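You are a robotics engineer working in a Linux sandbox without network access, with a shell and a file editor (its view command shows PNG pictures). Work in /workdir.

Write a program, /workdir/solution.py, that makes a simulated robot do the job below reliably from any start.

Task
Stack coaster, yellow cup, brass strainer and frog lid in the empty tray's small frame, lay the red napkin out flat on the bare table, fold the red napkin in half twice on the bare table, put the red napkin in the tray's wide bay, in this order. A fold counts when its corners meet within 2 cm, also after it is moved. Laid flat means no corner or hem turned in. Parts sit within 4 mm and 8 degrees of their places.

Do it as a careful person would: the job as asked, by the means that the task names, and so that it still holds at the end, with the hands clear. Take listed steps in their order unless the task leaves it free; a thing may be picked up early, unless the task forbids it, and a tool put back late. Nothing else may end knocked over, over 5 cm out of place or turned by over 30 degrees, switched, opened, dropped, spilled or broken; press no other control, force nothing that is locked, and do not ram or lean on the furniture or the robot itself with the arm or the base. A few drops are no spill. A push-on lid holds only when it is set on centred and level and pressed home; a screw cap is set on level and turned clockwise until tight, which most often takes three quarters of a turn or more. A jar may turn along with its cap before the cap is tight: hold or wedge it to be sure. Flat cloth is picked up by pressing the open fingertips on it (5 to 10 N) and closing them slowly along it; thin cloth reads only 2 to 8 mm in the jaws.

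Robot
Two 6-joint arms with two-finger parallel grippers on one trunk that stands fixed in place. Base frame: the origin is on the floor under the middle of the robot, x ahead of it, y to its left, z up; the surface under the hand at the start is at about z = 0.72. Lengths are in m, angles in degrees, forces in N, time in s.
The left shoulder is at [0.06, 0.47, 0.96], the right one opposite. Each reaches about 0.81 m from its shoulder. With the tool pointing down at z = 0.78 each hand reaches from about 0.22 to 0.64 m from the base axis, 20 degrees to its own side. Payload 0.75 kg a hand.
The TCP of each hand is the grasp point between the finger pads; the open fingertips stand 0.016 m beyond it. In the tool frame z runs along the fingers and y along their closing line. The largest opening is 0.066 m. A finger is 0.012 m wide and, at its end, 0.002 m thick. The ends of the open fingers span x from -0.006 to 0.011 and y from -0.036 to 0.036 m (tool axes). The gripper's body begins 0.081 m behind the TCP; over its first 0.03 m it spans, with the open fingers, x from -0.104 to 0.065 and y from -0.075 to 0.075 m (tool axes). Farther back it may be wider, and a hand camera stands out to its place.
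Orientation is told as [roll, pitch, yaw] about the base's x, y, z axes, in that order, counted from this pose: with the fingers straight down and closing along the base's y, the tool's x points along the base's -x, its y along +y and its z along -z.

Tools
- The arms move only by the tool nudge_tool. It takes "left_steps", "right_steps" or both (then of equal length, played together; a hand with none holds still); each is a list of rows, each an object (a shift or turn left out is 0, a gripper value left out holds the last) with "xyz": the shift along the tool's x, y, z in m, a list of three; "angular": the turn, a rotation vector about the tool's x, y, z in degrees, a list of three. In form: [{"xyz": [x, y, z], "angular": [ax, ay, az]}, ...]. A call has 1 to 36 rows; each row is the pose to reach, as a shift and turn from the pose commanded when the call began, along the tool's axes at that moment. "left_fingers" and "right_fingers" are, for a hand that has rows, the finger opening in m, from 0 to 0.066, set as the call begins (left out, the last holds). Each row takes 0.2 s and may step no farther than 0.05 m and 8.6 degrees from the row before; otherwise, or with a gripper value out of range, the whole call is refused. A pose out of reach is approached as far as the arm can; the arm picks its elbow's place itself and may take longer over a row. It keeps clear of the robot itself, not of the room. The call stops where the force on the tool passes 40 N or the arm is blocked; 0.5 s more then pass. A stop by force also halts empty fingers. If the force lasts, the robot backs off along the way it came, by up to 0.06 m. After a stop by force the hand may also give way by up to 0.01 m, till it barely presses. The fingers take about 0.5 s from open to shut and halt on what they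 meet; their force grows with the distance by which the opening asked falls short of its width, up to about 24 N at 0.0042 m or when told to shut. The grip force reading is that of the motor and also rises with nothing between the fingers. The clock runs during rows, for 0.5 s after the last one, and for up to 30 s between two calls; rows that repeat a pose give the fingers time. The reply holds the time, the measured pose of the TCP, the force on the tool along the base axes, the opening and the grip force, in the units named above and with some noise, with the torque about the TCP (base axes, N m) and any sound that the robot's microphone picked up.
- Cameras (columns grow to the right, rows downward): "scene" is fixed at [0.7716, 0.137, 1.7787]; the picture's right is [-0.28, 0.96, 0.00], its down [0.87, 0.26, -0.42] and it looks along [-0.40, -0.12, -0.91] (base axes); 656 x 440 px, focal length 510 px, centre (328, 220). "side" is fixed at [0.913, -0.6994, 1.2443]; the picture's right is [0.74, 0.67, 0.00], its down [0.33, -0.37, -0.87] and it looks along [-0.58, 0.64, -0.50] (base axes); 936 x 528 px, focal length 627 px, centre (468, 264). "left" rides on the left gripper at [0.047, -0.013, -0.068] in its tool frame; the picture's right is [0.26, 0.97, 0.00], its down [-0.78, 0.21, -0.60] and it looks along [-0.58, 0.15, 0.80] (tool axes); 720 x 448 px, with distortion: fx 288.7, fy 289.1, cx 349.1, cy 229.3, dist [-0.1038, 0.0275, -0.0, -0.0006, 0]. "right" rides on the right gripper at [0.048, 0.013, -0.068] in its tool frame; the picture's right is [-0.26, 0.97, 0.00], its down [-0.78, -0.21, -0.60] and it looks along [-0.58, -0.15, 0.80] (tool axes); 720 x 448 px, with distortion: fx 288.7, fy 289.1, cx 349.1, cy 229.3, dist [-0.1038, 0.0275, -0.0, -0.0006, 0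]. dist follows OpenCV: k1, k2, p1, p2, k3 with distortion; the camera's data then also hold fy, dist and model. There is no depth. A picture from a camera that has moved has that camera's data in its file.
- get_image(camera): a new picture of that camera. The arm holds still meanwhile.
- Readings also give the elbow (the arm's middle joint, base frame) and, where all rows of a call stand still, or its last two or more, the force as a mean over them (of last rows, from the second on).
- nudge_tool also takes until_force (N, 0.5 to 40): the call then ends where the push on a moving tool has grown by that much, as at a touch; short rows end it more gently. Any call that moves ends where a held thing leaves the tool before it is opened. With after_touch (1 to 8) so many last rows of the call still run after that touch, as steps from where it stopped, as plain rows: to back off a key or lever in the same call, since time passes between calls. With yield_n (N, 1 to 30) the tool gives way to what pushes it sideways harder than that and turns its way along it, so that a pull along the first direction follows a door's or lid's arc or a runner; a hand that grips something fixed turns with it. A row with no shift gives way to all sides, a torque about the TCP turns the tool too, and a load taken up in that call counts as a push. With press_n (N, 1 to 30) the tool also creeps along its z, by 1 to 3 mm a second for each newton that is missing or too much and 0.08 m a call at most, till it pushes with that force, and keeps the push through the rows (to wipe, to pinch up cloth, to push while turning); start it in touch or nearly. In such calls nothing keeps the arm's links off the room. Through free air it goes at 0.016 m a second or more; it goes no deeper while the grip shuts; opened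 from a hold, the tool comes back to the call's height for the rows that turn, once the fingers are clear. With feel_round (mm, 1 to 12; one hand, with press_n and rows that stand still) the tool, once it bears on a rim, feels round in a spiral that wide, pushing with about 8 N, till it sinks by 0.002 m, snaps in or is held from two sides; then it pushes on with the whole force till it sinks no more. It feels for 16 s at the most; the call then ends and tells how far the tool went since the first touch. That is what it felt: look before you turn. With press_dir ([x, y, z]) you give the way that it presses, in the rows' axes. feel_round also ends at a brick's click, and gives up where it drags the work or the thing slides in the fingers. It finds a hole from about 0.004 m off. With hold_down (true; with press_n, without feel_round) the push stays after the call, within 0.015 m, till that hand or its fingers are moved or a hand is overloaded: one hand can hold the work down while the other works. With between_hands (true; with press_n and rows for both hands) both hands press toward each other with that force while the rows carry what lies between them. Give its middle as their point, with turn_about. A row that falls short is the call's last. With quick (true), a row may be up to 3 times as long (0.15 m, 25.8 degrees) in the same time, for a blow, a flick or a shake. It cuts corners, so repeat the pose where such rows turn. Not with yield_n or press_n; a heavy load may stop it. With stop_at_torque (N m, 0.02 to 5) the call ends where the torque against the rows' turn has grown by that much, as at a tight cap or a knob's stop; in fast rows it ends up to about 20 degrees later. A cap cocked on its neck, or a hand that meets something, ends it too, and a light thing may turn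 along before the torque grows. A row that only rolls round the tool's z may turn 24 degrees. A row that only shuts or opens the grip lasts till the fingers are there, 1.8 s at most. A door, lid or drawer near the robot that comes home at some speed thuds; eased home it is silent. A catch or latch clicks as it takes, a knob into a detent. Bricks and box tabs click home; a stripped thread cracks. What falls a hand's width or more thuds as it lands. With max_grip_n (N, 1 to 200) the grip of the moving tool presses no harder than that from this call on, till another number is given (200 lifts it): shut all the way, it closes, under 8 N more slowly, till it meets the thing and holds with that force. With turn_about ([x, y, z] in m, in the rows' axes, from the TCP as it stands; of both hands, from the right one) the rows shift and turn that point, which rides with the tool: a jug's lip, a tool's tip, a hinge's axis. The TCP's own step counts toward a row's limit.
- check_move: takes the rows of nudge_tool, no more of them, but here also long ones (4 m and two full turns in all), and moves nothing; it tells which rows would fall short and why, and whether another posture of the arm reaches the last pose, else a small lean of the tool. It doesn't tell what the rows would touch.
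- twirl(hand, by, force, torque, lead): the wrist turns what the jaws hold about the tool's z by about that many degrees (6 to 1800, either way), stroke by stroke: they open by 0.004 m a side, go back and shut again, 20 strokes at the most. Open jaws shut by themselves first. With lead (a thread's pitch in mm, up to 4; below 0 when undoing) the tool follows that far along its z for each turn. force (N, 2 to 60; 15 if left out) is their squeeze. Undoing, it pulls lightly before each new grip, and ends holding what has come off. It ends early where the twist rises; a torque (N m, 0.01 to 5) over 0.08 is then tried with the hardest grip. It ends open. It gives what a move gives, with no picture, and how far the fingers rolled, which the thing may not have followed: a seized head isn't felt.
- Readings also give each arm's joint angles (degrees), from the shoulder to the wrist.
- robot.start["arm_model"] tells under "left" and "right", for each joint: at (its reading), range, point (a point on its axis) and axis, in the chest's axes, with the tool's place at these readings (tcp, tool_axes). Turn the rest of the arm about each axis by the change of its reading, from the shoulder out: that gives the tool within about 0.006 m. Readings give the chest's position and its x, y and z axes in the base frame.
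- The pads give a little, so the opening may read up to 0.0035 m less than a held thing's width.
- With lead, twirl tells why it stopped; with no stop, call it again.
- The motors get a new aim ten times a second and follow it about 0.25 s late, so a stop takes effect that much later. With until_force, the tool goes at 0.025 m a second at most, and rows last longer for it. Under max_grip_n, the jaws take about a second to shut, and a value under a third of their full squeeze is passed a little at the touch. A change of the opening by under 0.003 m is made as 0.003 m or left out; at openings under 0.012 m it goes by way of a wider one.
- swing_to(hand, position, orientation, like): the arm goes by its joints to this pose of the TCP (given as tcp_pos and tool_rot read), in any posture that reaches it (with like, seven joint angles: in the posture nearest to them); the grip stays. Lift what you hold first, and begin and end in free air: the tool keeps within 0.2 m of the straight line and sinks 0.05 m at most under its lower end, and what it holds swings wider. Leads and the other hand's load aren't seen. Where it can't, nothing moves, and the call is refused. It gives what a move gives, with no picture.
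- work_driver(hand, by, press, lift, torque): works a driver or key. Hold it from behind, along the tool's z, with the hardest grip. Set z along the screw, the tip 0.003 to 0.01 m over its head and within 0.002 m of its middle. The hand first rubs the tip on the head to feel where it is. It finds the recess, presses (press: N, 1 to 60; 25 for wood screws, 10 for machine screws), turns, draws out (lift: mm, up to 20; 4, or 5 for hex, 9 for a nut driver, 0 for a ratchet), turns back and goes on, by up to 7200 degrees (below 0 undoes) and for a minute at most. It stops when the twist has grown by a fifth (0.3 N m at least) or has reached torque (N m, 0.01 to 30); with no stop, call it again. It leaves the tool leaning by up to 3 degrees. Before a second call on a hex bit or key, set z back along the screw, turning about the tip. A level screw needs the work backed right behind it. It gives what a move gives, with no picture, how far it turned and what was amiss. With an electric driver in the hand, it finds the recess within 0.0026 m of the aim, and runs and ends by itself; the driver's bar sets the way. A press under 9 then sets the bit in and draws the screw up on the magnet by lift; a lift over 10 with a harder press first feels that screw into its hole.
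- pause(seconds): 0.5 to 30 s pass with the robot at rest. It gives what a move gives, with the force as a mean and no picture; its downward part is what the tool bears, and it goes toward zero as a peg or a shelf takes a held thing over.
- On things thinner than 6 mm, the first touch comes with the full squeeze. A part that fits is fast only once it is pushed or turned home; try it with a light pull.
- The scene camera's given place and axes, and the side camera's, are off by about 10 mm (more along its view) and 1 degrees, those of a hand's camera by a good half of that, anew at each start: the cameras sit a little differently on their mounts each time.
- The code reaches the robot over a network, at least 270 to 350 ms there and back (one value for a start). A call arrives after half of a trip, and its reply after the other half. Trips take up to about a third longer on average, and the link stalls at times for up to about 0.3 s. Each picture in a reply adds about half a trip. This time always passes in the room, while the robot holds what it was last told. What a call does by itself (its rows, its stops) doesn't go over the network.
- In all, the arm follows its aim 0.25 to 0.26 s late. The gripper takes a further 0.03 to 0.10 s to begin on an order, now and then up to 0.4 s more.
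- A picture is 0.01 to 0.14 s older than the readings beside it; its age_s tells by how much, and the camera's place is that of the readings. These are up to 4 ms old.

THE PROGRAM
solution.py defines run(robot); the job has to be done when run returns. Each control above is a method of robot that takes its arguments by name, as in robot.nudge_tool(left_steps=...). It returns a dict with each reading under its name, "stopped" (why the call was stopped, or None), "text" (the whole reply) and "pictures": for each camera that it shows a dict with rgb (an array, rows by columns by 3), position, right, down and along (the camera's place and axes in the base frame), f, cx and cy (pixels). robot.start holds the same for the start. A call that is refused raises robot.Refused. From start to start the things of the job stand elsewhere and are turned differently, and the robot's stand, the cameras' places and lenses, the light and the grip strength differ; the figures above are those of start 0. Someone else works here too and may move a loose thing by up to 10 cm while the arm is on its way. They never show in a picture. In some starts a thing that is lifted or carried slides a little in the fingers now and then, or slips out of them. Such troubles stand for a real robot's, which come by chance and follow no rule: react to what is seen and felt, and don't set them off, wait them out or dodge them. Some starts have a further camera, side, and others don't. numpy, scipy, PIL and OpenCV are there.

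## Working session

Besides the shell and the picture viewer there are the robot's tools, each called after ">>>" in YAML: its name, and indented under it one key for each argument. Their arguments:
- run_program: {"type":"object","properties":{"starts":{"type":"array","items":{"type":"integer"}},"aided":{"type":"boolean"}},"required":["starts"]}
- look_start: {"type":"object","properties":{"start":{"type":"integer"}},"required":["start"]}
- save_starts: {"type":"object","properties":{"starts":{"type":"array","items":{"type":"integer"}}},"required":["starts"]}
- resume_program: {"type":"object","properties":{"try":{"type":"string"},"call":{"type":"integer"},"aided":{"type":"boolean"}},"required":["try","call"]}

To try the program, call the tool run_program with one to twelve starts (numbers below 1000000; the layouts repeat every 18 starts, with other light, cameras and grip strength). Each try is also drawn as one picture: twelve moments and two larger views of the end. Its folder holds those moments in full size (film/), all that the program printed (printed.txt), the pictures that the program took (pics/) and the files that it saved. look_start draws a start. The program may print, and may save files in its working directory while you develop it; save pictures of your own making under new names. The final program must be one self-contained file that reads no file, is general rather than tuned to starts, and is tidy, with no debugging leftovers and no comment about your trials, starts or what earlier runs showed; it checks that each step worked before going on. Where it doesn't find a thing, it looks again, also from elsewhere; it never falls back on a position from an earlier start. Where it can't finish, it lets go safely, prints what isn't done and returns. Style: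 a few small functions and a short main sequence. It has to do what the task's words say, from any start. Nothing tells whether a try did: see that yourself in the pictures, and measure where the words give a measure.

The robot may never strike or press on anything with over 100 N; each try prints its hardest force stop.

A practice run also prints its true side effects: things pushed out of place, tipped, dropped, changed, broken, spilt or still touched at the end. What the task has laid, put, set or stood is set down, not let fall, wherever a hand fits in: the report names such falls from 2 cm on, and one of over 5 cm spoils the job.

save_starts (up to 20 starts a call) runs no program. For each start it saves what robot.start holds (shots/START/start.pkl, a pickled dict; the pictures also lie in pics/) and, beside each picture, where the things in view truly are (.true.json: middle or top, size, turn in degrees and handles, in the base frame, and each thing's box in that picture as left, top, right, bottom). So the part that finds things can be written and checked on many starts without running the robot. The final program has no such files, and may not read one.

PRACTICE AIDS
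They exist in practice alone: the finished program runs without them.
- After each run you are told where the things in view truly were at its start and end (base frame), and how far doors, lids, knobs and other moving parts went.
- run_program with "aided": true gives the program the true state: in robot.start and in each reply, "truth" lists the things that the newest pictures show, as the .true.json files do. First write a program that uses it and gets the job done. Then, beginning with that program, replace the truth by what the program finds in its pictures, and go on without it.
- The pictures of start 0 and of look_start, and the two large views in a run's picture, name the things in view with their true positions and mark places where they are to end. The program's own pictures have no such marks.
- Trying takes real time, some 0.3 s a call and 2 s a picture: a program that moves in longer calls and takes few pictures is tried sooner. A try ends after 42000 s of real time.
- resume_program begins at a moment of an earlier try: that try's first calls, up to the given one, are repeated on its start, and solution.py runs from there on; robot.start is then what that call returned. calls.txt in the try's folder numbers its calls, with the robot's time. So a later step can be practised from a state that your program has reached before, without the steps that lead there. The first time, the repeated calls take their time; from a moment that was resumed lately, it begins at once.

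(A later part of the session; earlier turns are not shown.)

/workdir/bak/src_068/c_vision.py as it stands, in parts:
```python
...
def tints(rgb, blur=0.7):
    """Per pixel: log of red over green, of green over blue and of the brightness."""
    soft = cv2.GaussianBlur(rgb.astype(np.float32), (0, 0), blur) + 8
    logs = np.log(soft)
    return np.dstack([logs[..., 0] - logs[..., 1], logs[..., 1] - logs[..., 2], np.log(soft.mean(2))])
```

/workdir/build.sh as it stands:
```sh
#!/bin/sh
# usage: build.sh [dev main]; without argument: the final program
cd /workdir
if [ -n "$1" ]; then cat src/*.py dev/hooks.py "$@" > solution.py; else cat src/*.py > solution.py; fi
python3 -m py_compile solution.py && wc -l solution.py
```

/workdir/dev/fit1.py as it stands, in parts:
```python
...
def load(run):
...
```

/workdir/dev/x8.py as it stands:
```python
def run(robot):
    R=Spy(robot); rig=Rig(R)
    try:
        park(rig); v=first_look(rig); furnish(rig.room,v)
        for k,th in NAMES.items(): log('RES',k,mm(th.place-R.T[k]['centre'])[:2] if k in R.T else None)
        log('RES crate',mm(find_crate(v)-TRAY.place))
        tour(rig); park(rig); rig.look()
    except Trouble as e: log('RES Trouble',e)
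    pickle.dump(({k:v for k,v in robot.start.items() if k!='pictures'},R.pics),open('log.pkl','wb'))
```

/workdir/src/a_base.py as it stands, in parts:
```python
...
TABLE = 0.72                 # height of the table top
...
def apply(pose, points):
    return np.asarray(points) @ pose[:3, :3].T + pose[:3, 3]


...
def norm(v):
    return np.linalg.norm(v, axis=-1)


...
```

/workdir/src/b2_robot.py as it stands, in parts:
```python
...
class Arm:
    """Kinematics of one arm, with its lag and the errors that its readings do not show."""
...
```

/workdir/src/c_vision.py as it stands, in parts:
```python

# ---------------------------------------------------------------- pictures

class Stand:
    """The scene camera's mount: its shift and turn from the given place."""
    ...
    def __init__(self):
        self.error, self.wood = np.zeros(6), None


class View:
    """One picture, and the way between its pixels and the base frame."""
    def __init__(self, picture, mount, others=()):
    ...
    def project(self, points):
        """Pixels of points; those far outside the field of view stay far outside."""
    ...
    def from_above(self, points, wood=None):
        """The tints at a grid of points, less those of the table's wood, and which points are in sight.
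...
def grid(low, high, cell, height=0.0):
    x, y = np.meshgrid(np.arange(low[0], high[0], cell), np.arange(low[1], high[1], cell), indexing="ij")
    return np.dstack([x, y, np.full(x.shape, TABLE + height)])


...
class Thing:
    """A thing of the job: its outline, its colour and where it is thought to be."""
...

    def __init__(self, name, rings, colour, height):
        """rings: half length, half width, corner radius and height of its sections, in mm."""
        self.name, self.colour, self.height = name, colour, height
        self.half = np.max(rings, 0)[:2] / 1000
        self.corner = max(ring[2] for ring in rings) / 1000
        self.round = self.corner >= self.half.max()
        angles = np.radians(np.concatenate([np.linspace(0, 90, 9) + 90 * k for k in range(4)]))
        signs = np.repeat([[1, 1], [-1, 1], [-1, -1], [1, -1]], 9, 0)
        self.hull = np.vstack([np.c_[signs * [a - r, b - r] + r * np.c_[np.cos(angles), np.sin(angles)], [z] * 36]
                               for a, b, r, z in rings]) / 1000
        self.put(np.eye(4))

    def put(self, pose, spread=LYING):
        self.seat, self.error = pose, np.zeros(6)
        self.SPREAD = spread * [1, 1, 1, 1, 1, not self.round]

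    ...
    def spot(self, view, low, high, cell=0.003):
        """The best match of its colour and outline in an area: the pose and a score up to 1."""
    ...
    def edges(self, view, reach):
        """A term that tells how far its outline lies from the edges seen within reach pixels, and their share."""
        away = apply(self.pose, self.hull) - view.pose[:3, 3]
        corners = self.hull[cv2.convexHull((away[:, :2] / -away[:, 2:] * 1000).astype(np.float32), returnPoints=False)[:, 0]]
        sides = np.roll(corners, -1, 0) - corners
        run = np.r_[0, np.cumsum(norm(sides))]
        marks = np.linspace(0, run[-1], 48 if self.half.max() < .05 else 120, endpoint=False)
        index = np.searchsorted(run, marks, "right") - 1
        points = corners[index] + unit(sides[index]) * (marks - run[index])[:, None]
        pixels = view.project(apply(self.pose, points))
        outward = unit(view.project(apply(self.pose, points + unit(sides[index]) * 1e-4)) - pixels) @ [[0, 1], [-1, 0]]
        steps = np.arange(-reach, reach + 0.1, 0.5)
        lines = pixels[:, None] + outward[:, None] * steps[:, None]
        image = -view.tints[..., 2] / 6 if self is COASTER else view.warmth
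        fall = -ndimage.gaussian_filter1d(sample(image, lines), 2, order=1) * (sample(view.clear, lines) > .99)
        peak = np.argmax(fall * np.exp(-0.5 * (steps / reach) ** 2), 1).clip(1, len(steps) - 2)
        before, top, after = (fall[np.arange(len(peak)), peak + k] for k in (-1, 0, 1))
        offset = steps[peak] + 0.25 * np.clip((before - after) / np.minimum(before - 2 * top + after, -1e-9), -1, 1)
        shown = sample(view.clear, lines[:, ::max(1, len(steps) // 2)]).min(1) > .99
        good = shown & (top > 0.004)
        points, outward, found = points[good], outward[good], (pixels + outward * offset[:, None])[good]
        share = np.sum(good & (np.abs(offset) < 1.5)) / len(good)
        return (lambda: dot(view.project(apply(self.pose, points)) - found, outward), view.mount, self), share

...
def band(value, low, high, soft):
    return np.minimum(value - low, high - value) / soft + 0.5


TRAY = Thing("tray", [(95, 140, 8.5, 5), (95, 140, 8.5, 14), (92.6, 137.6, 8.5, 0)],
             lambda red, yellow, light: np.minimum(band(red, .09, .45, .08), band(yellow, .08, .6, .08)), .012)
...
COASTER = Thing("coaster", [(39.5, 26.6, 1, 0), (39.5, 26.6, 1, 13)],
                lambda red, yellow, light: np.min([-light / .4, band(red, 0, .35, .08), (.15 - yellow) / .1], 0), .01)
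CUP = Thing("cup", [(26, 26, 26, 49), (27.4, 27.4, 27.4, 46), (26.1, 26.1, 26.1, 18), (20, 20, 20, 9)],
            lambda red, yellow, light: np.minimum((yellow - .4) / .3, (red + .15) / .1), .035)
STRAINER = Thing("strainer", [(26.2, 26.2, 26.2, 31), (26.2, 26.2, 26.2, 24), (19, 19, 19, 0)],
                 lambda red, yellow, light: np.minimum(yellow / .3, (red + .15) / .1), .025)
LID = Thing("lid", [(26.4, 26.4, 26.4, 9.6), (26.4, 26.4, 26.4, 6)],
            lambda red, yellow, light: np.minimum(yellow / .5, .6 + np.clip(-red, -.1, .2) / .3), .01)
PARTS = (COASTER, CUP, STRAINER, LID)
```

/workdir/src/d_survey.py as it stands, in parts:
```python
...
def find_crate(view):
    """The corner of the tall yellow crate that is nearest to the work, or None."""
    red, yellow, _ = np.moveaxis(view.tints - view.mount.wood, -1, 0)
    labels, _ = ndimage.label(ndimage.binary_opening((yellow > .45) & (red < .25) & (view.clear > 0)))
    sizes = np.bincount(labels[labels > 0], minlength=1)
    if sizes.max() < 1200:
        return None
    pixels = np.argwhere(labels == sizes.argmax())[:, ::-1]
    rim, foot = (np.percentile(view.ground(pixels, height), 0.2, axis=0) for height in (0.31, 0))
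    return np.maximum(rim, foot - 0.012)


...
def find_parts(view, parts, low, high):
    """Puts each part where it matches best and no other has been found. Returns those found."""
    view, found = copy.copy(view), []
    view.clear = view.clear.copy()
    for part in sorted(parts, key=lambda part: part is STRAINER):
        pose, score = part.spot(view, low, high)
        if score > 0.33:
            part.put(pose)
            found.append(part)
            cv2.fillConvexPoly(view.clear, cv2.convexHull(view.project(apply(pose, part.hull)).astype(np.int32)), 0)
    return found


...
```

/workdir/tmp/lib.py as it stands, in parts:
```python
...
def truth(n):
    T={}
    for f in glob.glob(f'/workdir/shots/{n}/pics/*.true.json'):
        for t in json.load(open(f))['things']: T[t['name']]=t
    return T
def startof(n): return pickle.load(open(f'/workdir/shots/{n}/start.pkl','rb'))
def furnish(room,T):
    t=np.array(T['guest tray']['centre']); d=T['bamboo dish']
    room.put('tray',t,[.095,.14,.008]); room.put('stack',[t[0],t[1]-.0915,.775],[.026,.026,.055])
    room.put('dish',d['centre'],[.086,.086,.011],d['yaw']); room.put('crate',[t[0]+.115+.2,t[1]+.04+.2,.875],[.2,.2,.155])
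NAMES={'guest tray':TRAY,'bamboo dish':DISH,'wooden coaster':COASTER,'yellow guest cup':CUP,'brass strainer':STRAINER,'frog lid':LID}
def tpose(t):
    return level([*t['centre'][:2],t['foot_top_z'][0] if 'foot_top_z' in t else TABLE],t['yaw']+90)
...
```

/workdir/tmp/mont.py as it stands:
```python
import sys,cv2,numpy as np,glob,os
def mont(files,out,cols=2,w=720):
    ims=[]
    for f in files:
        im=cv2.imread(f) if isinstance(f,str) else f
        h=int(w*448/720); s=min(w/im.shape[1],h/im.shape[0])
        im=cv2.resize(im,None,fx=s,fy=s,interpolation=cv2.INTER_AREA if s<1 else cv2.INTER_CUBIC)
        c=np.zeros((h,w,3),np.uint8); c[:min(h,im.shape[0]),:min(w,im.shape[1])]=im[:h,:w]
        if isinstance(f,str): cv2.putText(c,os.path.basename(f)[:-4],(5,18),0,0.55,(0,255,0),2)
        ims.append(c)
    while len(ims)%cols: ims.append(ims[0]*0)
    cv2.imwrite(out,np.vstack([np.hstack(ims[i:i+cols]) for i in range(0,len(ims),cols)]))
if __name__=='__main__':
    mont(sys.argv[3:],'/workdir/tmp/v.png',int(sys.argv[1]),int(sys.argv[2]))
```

View /workdir/tmp/v.png

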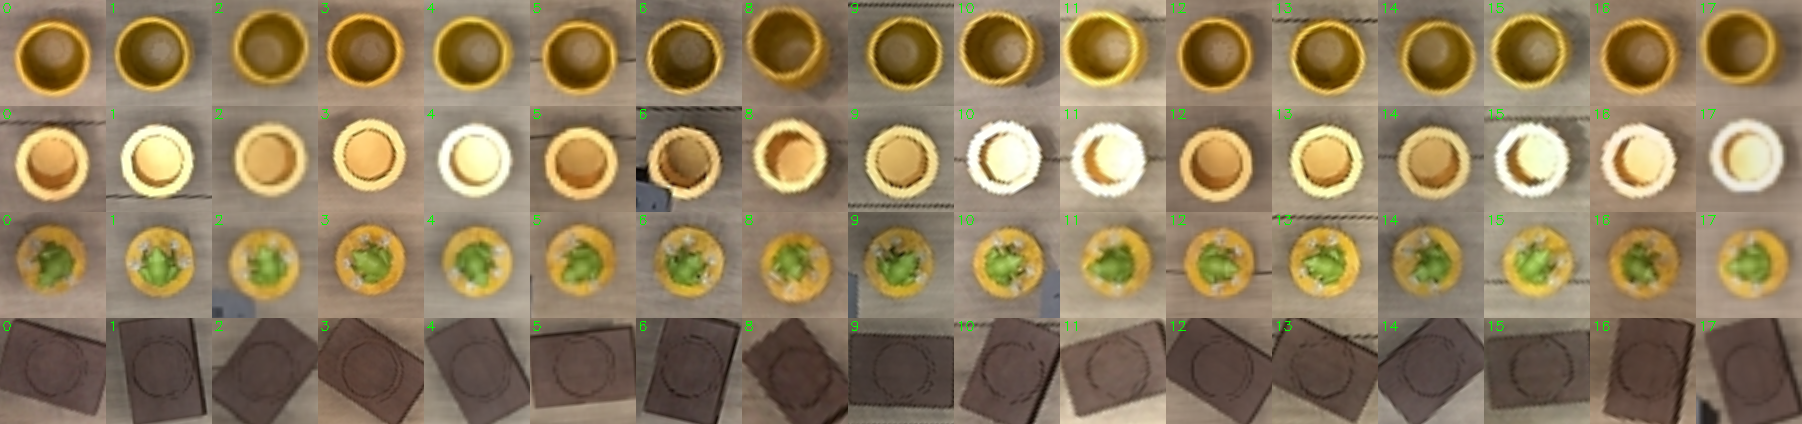

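```bash
cd /workdir && python3 - <<'E'
s=open('/workdir/src/c_vision.py').read()
i=s.index('CUP = Thing(')
s=s[:i]+'''CUP = Thing("cup", [(26, 26, 26, 49), (27.4, 27.4, 27.4, 46), (26.1, 26.1, 26.1, 18), (20, 20, 20, 9)],
            lambda red, yellow, light: np.minimum((yellow - .4) / .3, 1 - near_frog(red, yellow)), .035)
STRAINER = Thing("strainer", [(26.2, 26.2, 26.2, 31), (26.2, 26.2, 26.2, 24), (19, 19, 19, 0)],
                 lambda red, yellow, light: np.min([(yellow + light.clip(0)) / .25, (.75 - yellow) / .15,
                                                    1 - near_frog(red, yellow)], 0), .025, shade=.3)
LID = Thing("lid", [(26.4, 26.4, 26.4, 9.6), (26.4, 26.4, 26.4, 6)],
            lambda red, yellow, light: np.minimum(yellow / .4, near_frog(red, yellow)), .01)
PARTS = (COASTER, CUP, STRAINER, LID)
'''
s=s.replace('''TRAY = Thing(''','''def near_frog(red, yellow):
    return ndimage.maximum_filter(ndimage.uniform_filter(1.0 * ((red < -.17) & (yellow > .3)), 3), 13)


TRAY = Thing(''')
s=s.replace("def __init__(self, name, rings, colour, height):","def __init__(self, name, rings, colour, height, shade=0.0):")
s=s.replace("self.name, self.colour, self.height = name, colour, height","self.name, self.colour, self.height, self.shade = name, colour, height, shade")
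s=s.replace("image = -view.tints[..., 2] / 6 if self is COASTER else view.warmth","light = view.tints[..., 2] - np.float32(view.mount.wood[2])\n        image = view.warmth + self.shade * (light.clip(0) if self.shade > 0 else light)")
s=s.replace("(.15 - yellow) / .1], 0), .01)","(.15 - yellow) / .1], 0),\n                .01, shade=-.17)")
open('/workdir/src/c_vision.py','w').write(s)
s=open('/workdir/src/d_survey.py').read()
s=s.replace("for part in sorted(parts, key=lambda part: part is STRAINER):","for part in parts:")
s=s.replace("(yellow > .45) & (red < .25)","(yellow > .3) & (red < .15)")
open('/workdir/src/d_survey.py','w').write(s)
E
cat > tmp/t.py <<'E'
exec(open('/workdir/tmp/lib.py').read())
E=pickle.load(open('tmp/stand.pkl','rb'))
for n in E:
    S=startof(n); T=truth(n)
    arms=[Arm(s,S) for s in('left','right')]; st=Stand(); st.error=E[n]; v=View(S['pictures']['scene'],st,arms)
    t=np.array(T['guest tray']['centre']); d=np.array(T['bamboo dish']['centre'])
    r=[]
    for k,th in list(NAMES.items())[2:]:
        pose,sc=th.spot(v,[t[0]-.14,d[1]+.13],t+[.35,.02,0]); e=norm(pose[:2,3]-T[k]['centre'][:2])*1000
        v2=copy.copy(v); v2.clear=v.clear.copy(); th.put(tpose(T[k])); cv2.fillConvexPoly(v2.clear,cv2.convexHull(v.project(apply(th.pose,th.hull*1.2)).astype(np.int32)),0)
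        s2=th.spot(v2,[t[0]-.14,d[1]+.13],t+[.35,.02,0])[1]
        r.append(f"{th.name} {sc:.2f}/{s2:.2f} {e:.0f}mm e{th.edges(v,3)[1]:.2f}")
    print(n,*r,((find_crate(v)-t)*1000).round()[:2],sep=' | ')
E
python3 tmp/t.py
```

```text
0 | coaster 0.47/0.31 2mm e1.00 | cup 0.71/0.18 2mm e0.90 | strainer 0.77/0.46 3mm e0.88 | lid 0.89/-0.00 2mm e0.98 | [145.  98.]
1 | coaster 0.53/0.32 2mm e1.00 | cup 0.71/0.04 1mm e0.88 | strainer 0.95/0.44 1mm e1.00 | lid 0.90/-0.00 4mm e1.00 | [143.  84.]
2 | coaster 0.56/0.33 4mm e1.00 | cup 0.74/0.11 5mm e0.96 | strainer 0.89/0.34 4mm e1.00 | lid 0.80/-0.00 4mm e0.73 | [143.  27.]
3 | coaster 0.42/0.23 10mm e0.88 | cup 0.70/0.04 3mm e0.85 | strainer 0.95/0.45 2mm e1.00 | lid 0.92/-0.00 2mm e1.00 | [146.  69.]
4 | coaster 0.54/0.35 2mm e1.00 | cup 0.70/0.00 2mm e0.88 | strainer 0.94/0.45 2mm e1.00 | lid 0.90/-0.00 3mm e0.98 | [144.  54.]
5 | coaster 0.67/0.35 1mm e1.00 | cup 0.68/0.21 1mm e0.79 | strainer 0.78/0.48 4mm e0.88 | lid 0.88/-0.00 4mm e0.98 | [142.  97.]
6 | coaster 0.48/0.29 1mm e1.00 | cup 0.69/0.10 1mm e0.60 | strainer 0.68/0.37 1mm e0.77 | lid 0.89/-0.00 3mm e0.98 | [142. 104.]
8 | coaster 0.52/0.29 0mm e1.00 | cup 0.85/0.15 1mm e0.94 | strainer 0.79/0.49 2mm e0.98 | lid 0.90/-0.00 2mm e1.00 | [205. 188.]
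9 | coaster 0.50/0.34 2mm e1.00 | cup 0.69/0.09 3mm e0.73 | strainer 0.95/0.35 2mm e1.00 | lid 0.87/-0.00 5mm e0.90 | [142.  64.]
10 | coaster 0.55/0.33 3mm e0.94 | cup 0.73/0.01 1mm e0.85 | strainer 0.90/0.46 3mm e1.00 | lid 0.85/-0.00 4mm e0.90 | [157. 216.]
11 | coaster 0.70/0.31 1mm e1.00 | cup 0.71/0.03 2mm e0.81 | strainer 0.65/0.45 5mm e0.19 | lid 0.88/-0.00 3mm e1.00 | [145. 149.]
12 | coaster 0.61/0.33 2mm e1.00 | cup 0.68/0.18 1mm e0.44 | strainer 0.84/0.42 5mm e0.83 | lid 0.92/-0.00 3mm e0.96 | [144. 155.]
13 | coaster 0.50/0.32 3mm e0.85 | cup 0.68/0.08 3mm e0.83 | strainer 0.92/0.44 4mm e0.79 | lid 0.93/-0.00 1mm e1.00 | [141.  31.]
14 | coaster 0.76/0.24 1mm e1.00 | cup 0.76/0.18 2mm e0.96 | strainer 0.84/0.42 5mm e1.00 | lid 0.89/-0.00 4mm e0.98 | [142.  29.]
15 | coaster 0.43/0.33 36mm e0.96 | cup 0.68/0.03 1mm e0.81 | strainer 0.83/0.44 3mm e0.62 | lid 0.90/-0.00 2mm e1.00 | [145. 160.]
16 | coaster 0.57/0.37 1mm e1.00 | cup 0.67/0.02 1mm e0.77 | strainer 0.91/0.52 3mm e0.75 | lid 0.88/-0.00 6mm e0.90 | [145. 142.]
17 | coaster 0.59/0.36 3mm e0.92 | cup 0.77/0.03 1mm e0.98 | strainer 0.91/0.42 1mm e1.00 | lid 0.91/-0.00 1mm e1.00 | [169. 141.]
```

```bash
cd /workdir && sed -i 's/(yellow > .3) \& (red < .15)/(yellow - 1.5 * red > .4)/' src/d_survey.py && cat > tmp/t.py <<'E'
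exec(open('/workdir/tmp/lib.py').read())
E=pickle.load(open('tmp/stand.pkl','rb'))
for n in E:
    S=startof(n); T=truth(n); t=np.array(T['guest tray']['centre'])
    arms=[Arm(s,S) for s in('left','right')]; st=Stand(); st.error=E[n]; v=View(S['pictures']['scene'],st,arms)
    P=tpose(T['wooden coaster']); g=grid([-.06,-.05],[.06,.05],.002,-TABLE+.012); tt,seen=v.from_above(apply(P,g)); o=np.maximum(np.abs(g[...,0])-.04,np.abs(g[...,1])-.027)
    ring=tt[(o>.006)&(o<.016)]
    print(n,np.median(tt[o<-.003],0),np.median(ring,0),np.median(ring[ring[:,2]<np.percentile(ring[:,2],25)],0),((find_crate(v)-t)*1000).round()[:2])
E
python3 tmp/t.py
```

```text
0 [ 0.098 -0.043 -0.719] [ 0.01   0.004 -0.264] [ 0.015  0.012 -0.486] [146.  32.]
1 [ 0.111 -0.024 -0.736] [ 0.008  0.005 -0.228] [ 0.016  0.014 -0.454] [144.  31.]
2 [ 0.112 -0.026 -0.682] [ 0.008  0.007 -0.138] [ 0.014  0.008 -0.281] [145.  29.]
3 [ 0.126 -0.012 -0.734] [ 0.015  0.015 -0.239] [ 0.02   0.017 -0.381] [146.  32.]
4 [ 0.107 -0.025 -0.686] [ 0.003  0.006 -0.169] [ 0.013  0.016 -0.279] [145.  30.]
5 [ 0.095 -0.046 -0.603] [-0.004 -0.007 -0.095] [ 0.015  0.003 -0.273] [144.  32.]
6 [ 0.113 -0.02  -0.79 ] [ 0.006  0.005 -0.214] [ 0.016  0.013 -0.528] [143.  32.]
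8 [ 0.137 -0.009 -0.752] [ 0.01   0.003 -0.162] [ 0.013 -0.001 -0.24 ] [140.  30.]
9 [ 0.105 -0.034 -0.728] [ 0.01   0.008 -0.241] [ 0.018  0.015 -0.418] [143.  30.]
10 [ 0.111 -0.019 -0.637] [ 0.007  0.012 -0.155] [ 0.015  0.018 -0.224] [142.  27.]
11 [ 0.103 -0.019 -0.632] [-0.002  0.001 -0.114] [ 0.004  0.024 -0.241] [152.  32.]
12 [ 0.086 -0.05  -0.64 ] [-0.002 -0.01  -0.16 ] [ 0.009 -0.001 -0.273] [145.  31.]
13 [ 0.112 -0.018 -0.744] [ 0.001  0.007 -0.186] [-0.002 -0.007 -0.397] [143.  34.]
14 [ 0.094 -0.041 -0.601] [-0.003 -0.006 -0.094] [ 0.008  0.004 -0.339] [144.  31.]
15 [ 0.111 -0.002 -0.735] [ 0.012  0.025 -0.24 ] [ 0.024  0.034 -0.483] [147.  31.]
16 [ 0.111 -0.023 -0.691] [ 0.003  0.007 -0.154] [ 0.023  0.024 -0.344] [146.  28.]
17 [ 0.111 -0.02  -0.654] [ 0.001  0.01  -0.132] [ 0.009  0.01  -0.263] [175.  32.]
```

```bash
cd /workdir && python3 - <<'E'
s=open('/workdir/src/c_vision.py').read()
s=s.replace("np.min([-light / .4, band(red, 0, .35, .08), (.15 - yellow) / .1], 0),\n                .01, shade=-.17)","np.minimum(-light / .5, band(red - yellow, .06, .35, .08)), .01, shade=-.17)")
open('/workdir/src/c_vision.py','w').write(s)
s=open('/workdir/src/d_survey.py').read()
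s=s.replace("red, yellow, _ = np.moveaxis(view.tints - view.mount.wood","red, yellow, light = np.moveaxis(view.tints - view.mount.wood").replace("(yellow - 1.5 * red > .4)","(yellow - 1.5 * red + light.clip(0) / 2 > .4)")
open('/workdir/src/d_survey.py','w').write(s)
E
cat > tmp/t.py <<'E'
exec(open('/workdir/tmp/lib.py').read())
E=pickle.load(open('tmp/stand.pkl','rb'))
for n in E:
    S=startof(n); T=truth(n)
    arms=[Arm(s,S) for s in('left','right')]; st=Stand(); st.error=E[n]; v=View(S['pictures']['scene'],st,arms)
    t=np.array(T['guest tray']['centre']); d=np.array(T['bamboo dish']['centre'])
    r=[]
    for k,th in list(NAMES.items())[2:3]:
        pose,sc=th.spot(v,[t[0]-.14,d[1]+.13],t+[.35,.02,0]); e=norm(pose[:2,3]-T[k]['centre'][:2])*1000
        v2=copy.copy(v); v2.clear=v.clear.copy(); th.put(tpose(T[k])); cv2.fillConvexPoly(v2.clear,cv2.convexHull(v.project(apply(th.pose,th.hull*1.2)).astype(np.int32)),0)
        s2=th.spot(v2,[t[0]-.14,d[1]+.13],t+[.35,.02,0])[1]
        r.append(f"{th.name} {sc:.2f}/{s2:.2f} {e:.0f}mm e{th.edges(v,3)[1]:.2f}")
    print(n,*r,((find_crate(v)-t)*1000).round()[:2],sep=' | ')
E
python3 tmp/t.py; sed -i 's/if score > 0.33:/if score > 0.55:/' src/d_survey.py; ./build.sh dev/x8.py
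```

```text
0 | coaster 0.97/0.12 1mm e1.00 | [146.  32.]
1 | coaster 0.98/0.19 1mm e1.00 | [144.  31.]
2 | coaster 0.96/0.06 2mm e1.00 | [145.  29.]
3 | coaster 0.97/0.11 3mm e0.88 | [146.  32.]
4 | coaster 0.97/0.08 1mm e1.00 | [145.  30.]
5 | coaster 0.96/0.12 3mm e1.00 | [143.  32.]
6 | coaster 0.95/0.13 1mm e1.00 | [143.  32.]
8 | coaster 0.93/0.11 0mm e1.00 | [140.  30.]
9 | coaster 0.96/0.05 2mm e1.00 | [143.  31.]
10 | coaster 0.96/0.09 3mm e0.94 | [142.  27.]
11 | coaster 0.94/0.04 1mm e1.00 | [144.  32.]
12 | coaster 0.97/0.11 1mm e1.00 | [145.  31.]
13 | coaster 0.87/0.07 1mm e0.85 | [143.  34.]
14 | coaster 0.96/0.09 1mm e1.00 | [144.  31.]
15 | coaster 0.85/0.18 4mm e0.96 | [147.  31.]
16 | coaster 0.95/0.08 1mm e1.00 | [146.  28.]
17 | coaster 0.92/0.10 1mm e0.92 | [175.  32.]
836 solution.py
```

>>> run_program:
  starts: [0,1,2,3,4,5,7,8,9,12,13,16]
  aided: true

```text
start 0: the program ran to its end; ended at 51 s after 25 calls; force stops 0; side effects: none; picture: runs/069_start0/film.png
truly, at the start (base frame, m): wooden coaster middle [0.597, 0.286, 0.728], turned 164.0 degrees; yellow guest cup middle [0.587, 0.156, 0.745], turned 103.0 degrees; brass strainer middle [0.428, 0.124, 0.736], turned 94.0 degrees; frog lid middle [0.366, 0.035, 0.737], turned -45.0 degrees; red napkin middle [0.399, -0.296, 0.738], its own corners [[0.318, -0.228, 0.749], [0.323, -0.365, 0.748], [0.481, -0.365, 0.725], [0.466, -0.215, 0.73]], 31% lying open; bare table top [0.493, 0.04, 0.72], turned -90.0 degrees; tray's wide bay top [0.385, 0.364, 0.726], turned -90.0 degrees; guest tray middle [0.385, 0.32, 0.728], turned -90.0 degrees; bamboo dish middle [0.401, -0.297, 0.731], turned -86.0 degrees; spare wooden slat middle [0.692, 0.385, 0.886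], turned -90.0 degrees; white-rimmed tasting cup middle [0.795, 0.153, 0.754], turned -160.0 degrees
truly, at the end (base frame, m): wooden coaster middle [0.597, 0.286, 0.728], turned 164.0 degrees; yellow guest cup middle [0.587, 0.156, 0.745], turned 103.0 degrees; brass strainer middle [0.428, 0.124, 0.736], turned 94.0 degrees; frog lid middle [0.366, 0.035, 0.737], turned -45.0 degrees; red napkin middle [0.399, -0.296, 0.738], its own corners [[0.318, -0.228, 0.749], [0.323, -0.365, 0.748], [0.481, -0.365, 0.725], [0.466, -0.215, 0.73]], 31% lying open; bare table top [0.493, 0.04, 0.72], turned -90.0 degrees; tray's wide bay top [0.385, 0.364, 0.726], turned -90.0 degrees; guest tray middle [0.385, 0.32, 0.728], turned -90.0 degrees; bamboo dish middle [0.401, -0.297, 0.731], turned -86.0 degrees
solution.py:818: RuntimeWarning: invalid value encountered in arccos
  z=P[:3,2]; return f"hd{heading(P[:3,1])-90:.0f} t{np.degrees(np.arccos(-z[2])):.0f}>{heading(z):.0f}"

start 1: the program ran to its end; ended at 50 s after 25 calls; force stops 1, the hardest at 40 N; side effects: none; picture: runs/069_start1/film.png
truly, at the start (base frame, m): wooden coaster middle [0.575, 0.3, 0.728], turned -81.0 degrees; yellow guest cup middle [0.564, 0.192, 0.745], turned -87.0 degrees; brass strainer middle [0.48, 0.098, 0.736], turned -136.0 degrees; frog lid middle [0.374, 0.106, 0.737], turned -177.0 degrees; red napkin middle [0.407, -0.265, 0.738], its own corners [[0.317, -0.209, 0.749], [0.343, -0.345, 0.748], [0.499, -0.321, 0.725], [0.462, -0.175, 0.73]], 31% lying open; bare table top [0.493, 0.04, 0.72], turned -90.0 degrees; tray's wide bay top [0.385, 0.364, 0.726], turned -90.0 degrees; bamboo dish middle [0.41, -0.265, 0.731], turned -77.0 degrees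; guest tray middle [0.385, 0.32, 0.728], turned -90.0 degrees; spare wooden slat middle [0.692, 0.385, 0.886], turned -90.0 degrees; white tea cup middle [0.702, 0.458, 0.872], turned 145.0 degrees
truly, at the end (base frame, m): wooden coaster middle [0.575, 0.3, 0.728], turned -81.0 degrees; yellow guest cup middle [0.564, 0.192, 0.745], turned -87.0 degrees; brass strainer middle [0.48, 0.098, 0.736], turned -136.0 degrees; frog lid middle [0.374, 0.106, 0.737], turned -177.0 degrees; red napkin middle [0.407, -0.265, 0.738], its own corners [[0.317, -0.209, 0.749], [0.343, -0.345, 0.748], [0.499, -0.321, 0.725], [0.462, -0.175, 0.73]], 31% lying open; bare table top [0.493, 0.04, 0.72], turned -90.0 degrees; tray's wide bay top [0.385, 0.364, 0.726], turned -90.0 degrees; guest tray middle [0.385, 0.32, 0.728], turned -90.0 degrees; bamboo dish middle [0.41, -0.265, 0.731], turned -77.0 degrees
solution.py:818: RuntimeWarning: invalid value encountered in arccos
  z=P[:3,2]; return f"hd{heading(P[:3,1])-90:.0f} t{np.degrees(np.arccos(-z[2])):.0f}>{heading(z):.0f}"

start 2: the program ran to its end; ended at 51 s after 25 calls; force stops 0; side effects: none; picture: runs/069_start2/film.png
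truly, at the start (base frame, m): wooden coaster middle [0.743, 0.305, 0.728], turned 52.0 degrees; yellow guest cup middle [0.667, 0.168, 0.745], turned 4.0 degrees; brass strainer middle [0.491, 0.064, 0.736], turned -88.0 degrees; frog lid middle [0.484, 0.175, 0.737], turned -159.0 degrees; red napkin middle [0.527, -0.272, 0.738], its own corners [[0.443, -0.208, 0.749], [0.455, -0.345, 0.748], [0.613, -0.337, 0.725], [0.591, -0.188, 0.73]], 31% lying open; bare table top [0.593, 0.09, 0.72], turned -90.0 degrees; tray's wide bay top [0.485, 0.414, 0.726], turned -90.0 degrees; guest tray middle [0.485, 0.37, 0.728], turned -90.0 degrees; spare wooden slat middle [0.791, 0.435, 0.886], turned -90.0 degrees; white tea cup middle [0.802, 0.508, 0.872], turned 145.0 degrees; purple-banded tea cup middle [0.765, 0.585, 0.876], turned 171.0 degrees; bamboo dish middle [0.53, -0.273, 0.731], turned -83.0 degrees
truly, at the end (base frame, m): wooden coaster middle [0.743, 0.305, 0.728], turned 52.0 degrees; yellow guest cup middle [0.667, 0.168, 0.745], turned 4.0 degrees; brass strainer middle [0.491, 0.064, 0.736], turned -88.0 degrees; frog lid middle [0.484, 0.175, 0.737], turned -159.0 degrees; red napkin middle [0.527, -0.272, 0.738], its own corners [[0.443, -0.208, 0.749], [0.455, -0.345, 0.748], [0.613, -0.337, 0.725], [0.591, -0.188, 0.73]], 31% lying open; bare table top [0.593, 0.09, 0.72], turned -90.0 degrees; tray's wide bay top [0.485, 0.414, 0.726], turned -90.0 degrees; guest tray middle [0.485, 0.37, 0.728], turned -90.0 degrees
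solution.py:818: RuntimeWarning: invalid value encountered in arccos
  z=P[:3,2]; return f"hd{heading(P[:3,1])-90:.0f} t{np.degrees(np.arccos(-z[2])):.0f}>{heading(z):.0f}"

start 3: the program ran to its end; ended at 51 s after 25 calls; force stops 0; side effects: none; picture: runs/069_start3/film.png
truly, at the start (base frame, m): wooden coaster middle [0.629, 0.334, 0.728], turned -34.0 degrees; yellow guest cup middle [0.627, 0.224, 0.745], turned -83.0 degrees; brass strainer middle [0.566, 0.04, 0.736], turned 46.0 degrees; frog lid middle [0.452, 0.105, 0.737], turned -124.0 degrees; red napkin middle [0.468, -0.21, 0.738], its own corners [[0.384, -0.147, 0.749], [0.396, -0.284, 0.748], [0.555, -0.275, 0.725], [0.531, -0.126, 0.73]], 31% lying open; bare table top [0.543, 0.09, 0.72], turned -90.0 degrees; tray's wide bay top [0.435, 0.414, 0.726], turned -90.0 degrees; bamboo dish middle [0.471, -0.211, 0.731], turned -82.0 degrees; guest tray middle [0.435, 0.37, 0.728], turned -90.0 degrees; spare wooden slat middle [0.742, 0.435, 0.886], turned -90.0 degrees
truly, at the end (base frame, m): wooden coaster middle [0.629, 0.334, 0.728], turned -34.0 degrees; yellow guest cup middle [0.627, 0.224, 0.745], turned -83.0 degrees; brass strainer middle [0.566, 0.04, 0.736], turned 46.0 degrees; frog lid middle [0.452, 0.105, 0.737], turned -124.0 degrees; red napkin middle [0.468, -0.21, 0.738], its own corners [[0.384, -0.147, 0.749], [0.396, -0.284, 0.748], [0.555, -0.275, 0.725], [0.531, -0.126, 0.73]], 31% lying open; bare table top [0.543, 0.09, 0.72], turned -90.0 degrees; tray's wide bay top [0.435, 0.414, 0.726], turned -90.0 degrees; guest tray middle [0.435, 0.37, 0.728], turned -90.0 degrees; bamboo dish middle [0.471, -0.211, 0.731], turned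 -82.0 degrees

start 4: the program ran to its end; ended at 50 s after 25 calls; force stops 1, the hardest at 40 N; side effects: none; picture: runs/069_start4/film.png
truly, at the start (base frame, m): wooden coaster middle [0.579, 0.25, 0.728], turned 118.0 degrees; yellow guest cup middle [0.596, 0.135, 0.745], turned -98.0 degrees; brass strainer middle [0.511, 0.093, 0.736], turned 33.0 degrees; frog lid middle [0.367, -0.012, 0.737], turned 26.0 degrees; red napkin middle [0.424, -0.329, 0.738], its own corners [[0.364, -0.242, 0.749], [0.333, -0.376, 0.748], [0.486, -0.417, 0.725], [0.511, -0.268, 0.73]], 31% lying open; bare table top [0.493, 0.04, 0.72], turned -90.0 degrees; tray's wide bay top [0.385, 0.364, 0.726], turned -90.0 degrees; guest tray middle [0.385, 0.32, 0.728], turned -90.0 degrees; bamboo dish middle [0.427, -0.33, 0.731], turned -101.0 degrees; spare wooden slat middle [0.692, 0.385, 0.886], turned -90.0 degrees; white tea cup middle [0.702, 0.458, 0.872], turned 145.0 degrees
truly, at the end (base frame, m): wooden coaster middle [0.579, 0.25, 0.728], turned 118.0 degrees; yellow guest cup middle [0.596, 0.135, 0.745], turned -98.0 degrees; brass strainer middle [0.511, 0.093, 0.736], turned 33.0 degrees; frog lid middle [0.367, -0.012, 0.737], turned 26.0 degrees; red napkin middle [0.424, -0.329, 0.738], its own corners [[0.364, -0.242, 0.749], [0.333, -0.376, 0.748], [0.486, -0.417, 0.725], [0.511, -0.268, 0.73]], 31% lying open; bare table top [0.493, 0.04, 0.72], turned -90.0 degrees; tray's wide bay top [0.385, 0.364, 0.726], turned -90.0 degrees; guest tray middle [0.385, 0.32, 0.728], turned -90.0 degrees; bamboo dish middle [0.427, -0.33, 0.731], turned -101.0 degrees
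solution.py:818: RuntimeWarning: invalid value encountered in arccos
  z=P[:3,2]; return f"hd{heading(P[:3,1])-90:.0f} t{np.degrees(np.arccos(-z[2])):.0f}>{heading(z):.0f}"

start 5: the program ran to its end; ended at 52 s after 25 calls; force stops 0; side effects: none; picture: runs/069_start5/film.png
truly, at the start (base frame, m): wooden coaster middle [0.535, 0.364, 0.728], turned 7.0 degrees; yellow guest cup middle [0.655, 0.22, 0.745], turned 102.0 degrees; brass strainer middle [0.438, 0.171, 0.736], turned 28.0 degrees; frog lid middle [0.332, 0.219, 0.737], turned -62.0 degrees; red napkin middle [0.416, -0.261, 0.738], its own corners [[0.35, -0.178, 0.749], [0.328, -0.314, 0.748], [0.483, -0.345, 0.725], [0.498, -0.195, 0.73]], 31% lying open; bare table top [0.493, 0.14, 0.72], turned -90.0 degrees; tray's wide bay top [0.385, 0.464, 0.726], turned -90.0 degrees; guest tray middle [0.385, 0.42, 0.728], turned -90.0 degrees; bamboo dish middle [0.419, -0.262, 0.731], turned -97.0 degrees; spare wooden slat middle [0.691, 0.485, 0.886], turned -90.0 degrees; white tea cup middle [0.702, 0.558, 0.872], turned 145.0 degrees; purple-banded tea cup middle [0.665, 0.635, 0.876], turned 171.0 degrees; white-rimmed tasting cup middle [0.795, 0.253, 0.754], turned -160.0 degrees; two-frog rock figurine middle [0.781, 0.523, 0.823], turned -90.0 degrees
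truly, at the end (base frame, m): wooden coaster middle [0.535, 0.364, 0.728], turned 7.0 degrees; yellow guest cup middle [0.655, 0.22, 0.745], turned 102.0 degrees; brass strainer middle [0.438, 0.171, 0.736], turned 28.0 degrees; frog lid middle [0.332, 0.219, 0.737], turned -62.0 degrees; red napkin middle [0.416, -0.261, 0.738], its own corners [[0.35, -0.178, 0.749], [0.328, -0.314, 0.748], [0.483, -0.345, 0.725], [0.498, -0.195, 0.73]], 31% lying open; bare table top [0.493, 0.14, 0.72], turned -90.0 degrees; tray's wide bay top [0.385, 0.464, 0.726], turned -90.0 degrees; bamboo dish middle [0.419, -0.262, 0.731], turned -97.0 degrees; guest tray middle [0.385, 0.42, 0.728], turned -90.0 degrees
solution.py:818: RuntimeWarning: invalid value encountered in arccos
  z=P[:3,2]; return f"hd{heading(P[:3,1])-90:.0f} t{np.degrees(np.arccos(-z[2])):.0f}>{heading(z):.0f}"

start 7: the program ran to its end; ended at 52 s after 25 calls; force stops 0; side effects: none; picture: runs/069_start7/film.png
truly, at the start (base frame, m): wooden coaster middle [0.594, 0.277, 0.728], turned -64.0 degrees; yellow guest cup middle [0.617, 0.149, 0.745], turned 167.0 degrees; brass strainer middle [0.501, 0.061, 0.736], turned 85.0 degrees; frog lid middle [0.324, 0.02, 0.737], turned 76.0 degrees; red napkin middle [0.499, -0.266, 0.738], its own corners [[0.482, -0.162, 0.749], [0.396, -0.269, 0.748], [0.516, -0.373, 0.725], [0.603, -0.249, 0.73]], 31% lying open; bare table top [0.493, 0.04, 0.72], turned -90.0 degrees; tray's wide bay top [0.385, 0.364, 0.726], turned -90.0 degrees; bamboo dish middle [0.5, -0.269, 0.731], turned -127.0 degrees; box lid middle [0.62, -0.53, 0.806], turned -85.0 degrees; gift box middle [0.62, -0.53, 0.768], turned -85.0 degrees; purple-banded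 tea cup middle [0.665, 0.535, 0.876], turned 171.0 degrees; wood-grain tea cup middle [0.711, 0.614, 0.87], turned 170.0 degrees; tea serving jug middle [0.813, -0.269, 0.764], turned -130.0 degrees
truly, at the end (base frame, m): wooden coaster middle [0.594, 0.277, 0.728], turned -64.0 degrees; yellow guest cup middle [0.617, 0.149, 0.745], turned 167.0 degrees; brass strainer middle [0.501, 0.061, 0.736], turned 85.0 degrees; frog lid middle [0.324, 0.02, 0.737], turned 76.0 degrees; red napkin middle [0.499, -0.266, 0.738], its own corners [[0.482, -0.162, 0.749], [0.396, -0.269, 0.748], [0.516, -0.373, 0.725], [0.603, -0.249, 0.73]], 31% lying open; bare table top [0.493, 0.04, 0.72], turned -90.0 degrees; tray's wide bay top [0.385, 0.364, 0.726], turned -90.0 degrees; guest tray middle [0.385, 0.32, 0.728], turned -90.0 degrees; bamboo dish middle [0.5, -0.269, 0.731], turned -127.0 degrees
solution.py:818: RuntimeWarning: invalid value encountered in arccos
  z=P[:3,2]; return f"hd{heading(P[:3,1])-90:.0f} t{np.degrees(np.arccos(-z[2])):.0f}>{heading(z):.0f}"

start 8: the program ran to its end; ended at 51 s after 25 calls; force stops 0; side effects: none; picture: runs/069_start8/film.png
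truly, at the start (base frame, m): wooden coaster middle [0.657, 0.248, 0.728], turned 128.0 degrees; yellow guest cup middle [0.572, 0.064, 0.745], turned -69.0 degrees; brass strainer middle [0.431, 0.086, 0.736], turned 15.0 degrees; frog lid middle [0.372, -0.037, 0.737], turned 28.0 degrees; red napkin middle [0.461, -0.353, 0.738], its own corners [[0.388, -0.277, 0.749], [0.378, -0.414, 0.748], [0.536, -0.43, 0.725], [0.537, -0.28, 0.73]], 31% lying open; bare table top [0.493, 0.04, 0.72], turned -90.0 degrees; tray's wide bay top [0.385, 0.364, 0.726], turned -90.0 degrees; guest tray middle [0.385, 0.32, 0.728], turned -90.0 degrees; bamboo dish middle [0.464, -0.354, 0.731], turned -92.0 degrees; spare wooden slat middle [0.692, 0.385, 0.886], turned -90.0 degrees; white tea cup middle [0.702, 0.458, 0.872], turned 145.0 degrees
truly, at the end (base frame, m): wooden coaster middle [0.657, 0.248, 0.728], turned 128.0 degrees; yellow guest cup middle [0.572, 0.064, 0.745], turned -69.0 degrees; brass strainer middle [0.431, 0.086, 0.736], turned 15.0 degrees; frog lid middle [0.372, -0.037, 0.737], turned 28.0 degrees; red napkin middle [0.461, -0.353, 0.738], its own corners [[0.388, -0.277, 0.749], [0.378, -0.414, 0.748], [0.536, -0.43, 0.725], [0.537, -0.28, 0.73]], 31% lying open; bare table top [0.493, 0.04, 0.72], turned -90.0 degrees; tray's wide bay top [0.385, 0.364, 0.726], turned -90.0 degrees; guest tray middle [0.385, 0.32, 0.728], turned -90.0 degrees; bamboo dish middle [0.464, -0.354, 0.731], turned -92.0 degrees
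solution.py:818: RuntimeWarning: invalid value encountered in arccos
  z=P[:3,2]; return f"hd{heading(P[:3,1])-90:.0f} t{np.degrees(np.arccos(-z[2])):.0f}>{heading(z):.0f}"

start 9: the program ran to its end; ended at 52 s after 25 calls; force stops 0; side effects: none; picture: runs/069_start9/film.png
truly, at the start (base frame, m): wooden coaster middle [0.688, 0.188, 0.728], turned -2.0 degrees; yellow guest cup middle [0.61, -0.067, 0.745], turned -25.0 degrees; brass strainer middle [0.486, -0.085, 0.736], turned -78.0 degrees; frog lid middle [0.357, -0.051, 0.737], turned 148.0 degrees; red napkin middle [0.455, -0.385, 0.738], its own corners [[0.391, -0.301, 0.749], [0.366, -0.436, 0.748], [0.521, -0.471, 0.725], [0.539, -0.322, 0.73]], 32% lying open; bare table top [0.493, -0.06, 0.72], turned -90.0 degrees; tray's wide bay top [0.385, 0.264, 0.726], turned -90.0 degrees; guest tray middle [0.385, 0.22, 0.728], turned -90.0 degrees; spare wooden slat middle [0.691, 0.285, 0.886], turned -90.0 degrees; bamboo dish middle [0.458, -0.387, 0.731], turned -98.0 degrees; white tea cup middle [0.702, 0.358, 0.872], turned 145.0 degrees; white-rimmed tasting cup middle [0.795, 0.053, 0.754], turned -160.0 degrees; purple-banded tea cup middle [0.665, 0.435, 0.876], turned 171.0 degrees
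truly, at the end (base frame, m): wooden coaster middle [0.688, 0.188, 0.728], turned -2.0 degrees; yellow guest cup middle [0.61, -0.067, 0.745], turned -25.0 degrees; brass strainer middle [0.486, -0.085, 0.736], turned -78.0 degrees; frog lid middle [0.357, -0.051, 0.737], turned 148.0 degrees; red napkin middle [0.455, -0.385, 0.738], its own corners [[0.391, -0.301, 0.749], [0.366, -0.436, 0.748], [0.521, -0.471, 0.725], [0.539, -0.322, 0.73]], 32% lying open; bare table top [0.493, -0.06, 0.72], turned -90.0 degrees; tray's wide bay top [0.385, 0.264, 0.726], turned -90.0 degrees; guest tray middle [0.385, 0.22, 0.728], turned -90.0 degrees; bamboo dish middle [0.458, -0.387, 0.731], turned -98.0 degrees

start 12: the program ran to its end; ended at 53 s after 25 calls; force stops 0; side effects: none; picture: runs/069_start12/film.png
truly, at the start (base frame, m): wooden coaster middle [0.642, 0.348, 0.728], turned 148.0 degrees; yellow guest cup middle [0.649, 0.216, 0.745], turned 34.0 degrees; brass strainer middle [0.412, 0.226, 0.736], turned 47.0 degrees; frog lid middle [0.557, 0.168, 0.737], turned 86.0 degrees; red napkin middle [0.606, -0.19, 0.738], its own corners [[0.508, -0.15, 0.749], [0.556, -0.28, 0.748], [0.706, -0.231, 0.725], [0.646, -0.093, 0.73]], 32% lying open; bare table top [0.593, 0.14, 0.72], turned -90.0 degrees; tray's wide bay top [0.485, 0.464, 0.726], turned -90.0 degrees; guest tray middle [0.485, 0.42, 0.728], turned -90.0 degrees; bamboo dish middle [0.609, -0.19, 0.731], turned -68.0 degrees
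truly, at the end (base frame, m): wooden coaster middle [0.642, 0.348, 0.728], turned 148.0 degrees; yellow guest cup middle [0.649, 0.216, 0.745], turned 34.0 degrees; brass strainer middle [0.412, 0.226, 0.736], turned 47.0 degrees; frog lid middle [0.557, 0.168, 0.737], turned 86.0 degrees; red napkin middle [0.606, -0.19, 0.738], its own corners [[0.508, -0.15, 0.749], [0.556, -0.28, 0.748], [0.706, -0.231, 0.725], [0.646, -0.093, 0.73]], 32% lying open; bare table top [0.593, 0.14, 0.72], turned -90.0 degrees; tray's wide bay top [0.485, 0.464, 0.726], turned -90.0 degrees
solution.py:818: RuntimeWarning: invalid value encountered in arccos
  z=P[:3,2]; return f"hd{heading(P[:3,1])-90:.0f} t{np.degrees(np.arccos(-z[2])):.0f}>{heading(z):.0f}"

start 13: the program ran to its end; ended at 50 s after 25 calls; force stops 0; side effects: none; picture: runs/069_start13/film.png
truly, at the start (base frame, m): wooden coaster middle [0.427, 0.164, 0.728], turned 154.0 degrees; yellow guest cup middle [0.625, 0.213, 0.745], turned 80.0 degrees; brass strainer middle [0.518, 0.205, 0.736], turned 169.0 degrees; frog lid middle [0.614, 0.353, 0.737], turned -107.0 degrees; red napkin middle [0.493, -0.187, 0.738], its own corners [[0.414, -0.117, 0.749], [0.416, -0.255, 0.748], [0.574, -0.259, 0.725], [0.563, -0.109, 0.73]], 31% lying open; bare table top [0.493, 0.14, 0.72], turned -90.0 degrees; tray's wide bay top [0.385, 0.464, 0.726], turned -90.0 degrees; guest tray middle [0.385, 0.42, 0.728], turned -90.0 degrees; spare wooden slat middle [0.692, 0.485, 0.886], turned -90.0 degrees; bamboo dish middle [0.496, -0.188, 0.731], turned -87.0 degrees; white tea cup middle [0.702, 0.558, 0.872], turned 145.0 degrees
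truly, at the end (base frame, m): wooden coaster middle [0.427, 0.164, 0.728], turned 154.0 degrees; yellow guest cup middle [0.625, 0.213, 0.745], turned 80.0 degrees; brass strainer middle [0.518, 0.205, 0.736], turned 169.0 degrees; frog lid middle [0.614, 0.353, 0.737], turned -107.0 degrees; red napkin middle [0.493, -0.187, 0.738], its own corners [[0.414, -0.117, 0.749], [0.416, -0.255, 0.748], [0.574, -0.259, 0.725], [0.563, -0.109, 0.73]], 31% lying open; bare table top [0.493, 0.14, 0.72], turned -90.0 degrees; tray's wide bay top [0.385, 0.464, 0.726], turned -90.0 degrees; guest tray middle [0.385, 0.42, 0.728], turned -90.0 degrees; bamboo dish middle [0.496, -0.188, 0.731], turned -87.0 degrees
solution.py:818: RuntimeWarning: invalid value encountered in arccos
  z=P[:3,2]; return f"hd{heading(P[:3,1])-90:.0f} t{np.degrees(np.arccos(-z[2])):.0f}>{heading(z):.0f}"

start 16: the program ran to its end; ended at 52 s after 25 calls; force stops 0; side effects: none; picture: runs/069_start16/film.png
truly, at the start (base frame, m): wooden coaster middle [0.504, 0.226, 0.728], turned 80.0 degrees; yellow guest cup middle [0.518, -0.031, 0.745], turned -127.0 degrees; brass strainer middle [0.461, 0.059, 0.736], turned -8.0 degrees; frog lid middle [0.292, 0.017, 0.737], turned 68.0 degrees; red napkin middle [0.444, -0.344, 0.738], its own corners [[0.369, -0.27, 0.749], [0.364, -0.408, 0.748], [0.522, -0.419, 0.725], [0.518, -0.268, 0.73]], 31% lying open; bare table top [0.443, -0.01, 0.72], turned -90.0 degrees; tray's wide bay top [0.335, 0.314, 0.726], turned -90.0 degrees; guest tray middle [0.335, 0.27, 0.728], turned -90.0 degrees; bamboo dish middle [0.447, -0.345, 0.731], turned -90.0 degrees; spare wooden slat middle [0.641, 0.335, 0.886], turned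 -90.0 degrees
truly, at the end (base frame, m): wooden coaster middle [0.504, 0.226, 0.728], turned 80.0 degrees; yellow guest cup middle [0.518, -0.031, 0.745], turned -127.0 degrees; brass strainer middle [0.461, 0.059, 0.736], turned -8.0 degrees; frog lid middle [0.292, 0.017, 0.737], turned 68.0 degrees; red napkin middle [0.444, -0.344, 0.738], its own corners [[0.369, -0.27, 0.749], [0.364, -0.408, 0.748], [0.522, -0.419, 0.725], [0.518, -0.268, 0.73]], 31% lying open; bare table top [0.443, -0.01, 0.72], turned -90.0 degrees; tray's wide bay top [0.335, 0.314, 0.726], turned -90.0 degrees; guest tray middle [0.335, 0.27, 0.728], turned -90.0 degrees; bamboo dish middle [0.447, -0.345, 0.731], turned -90.0 degrees
solution.py:818: RuntimeWarning: invalid value encountered in arccos
  z=P[:3,2]; return f"hd{heading(P[:3,1])-90:.0f} t{np.degrees(np.arccos(-z[2])):.0f}>{heading(z):.0f}"
```

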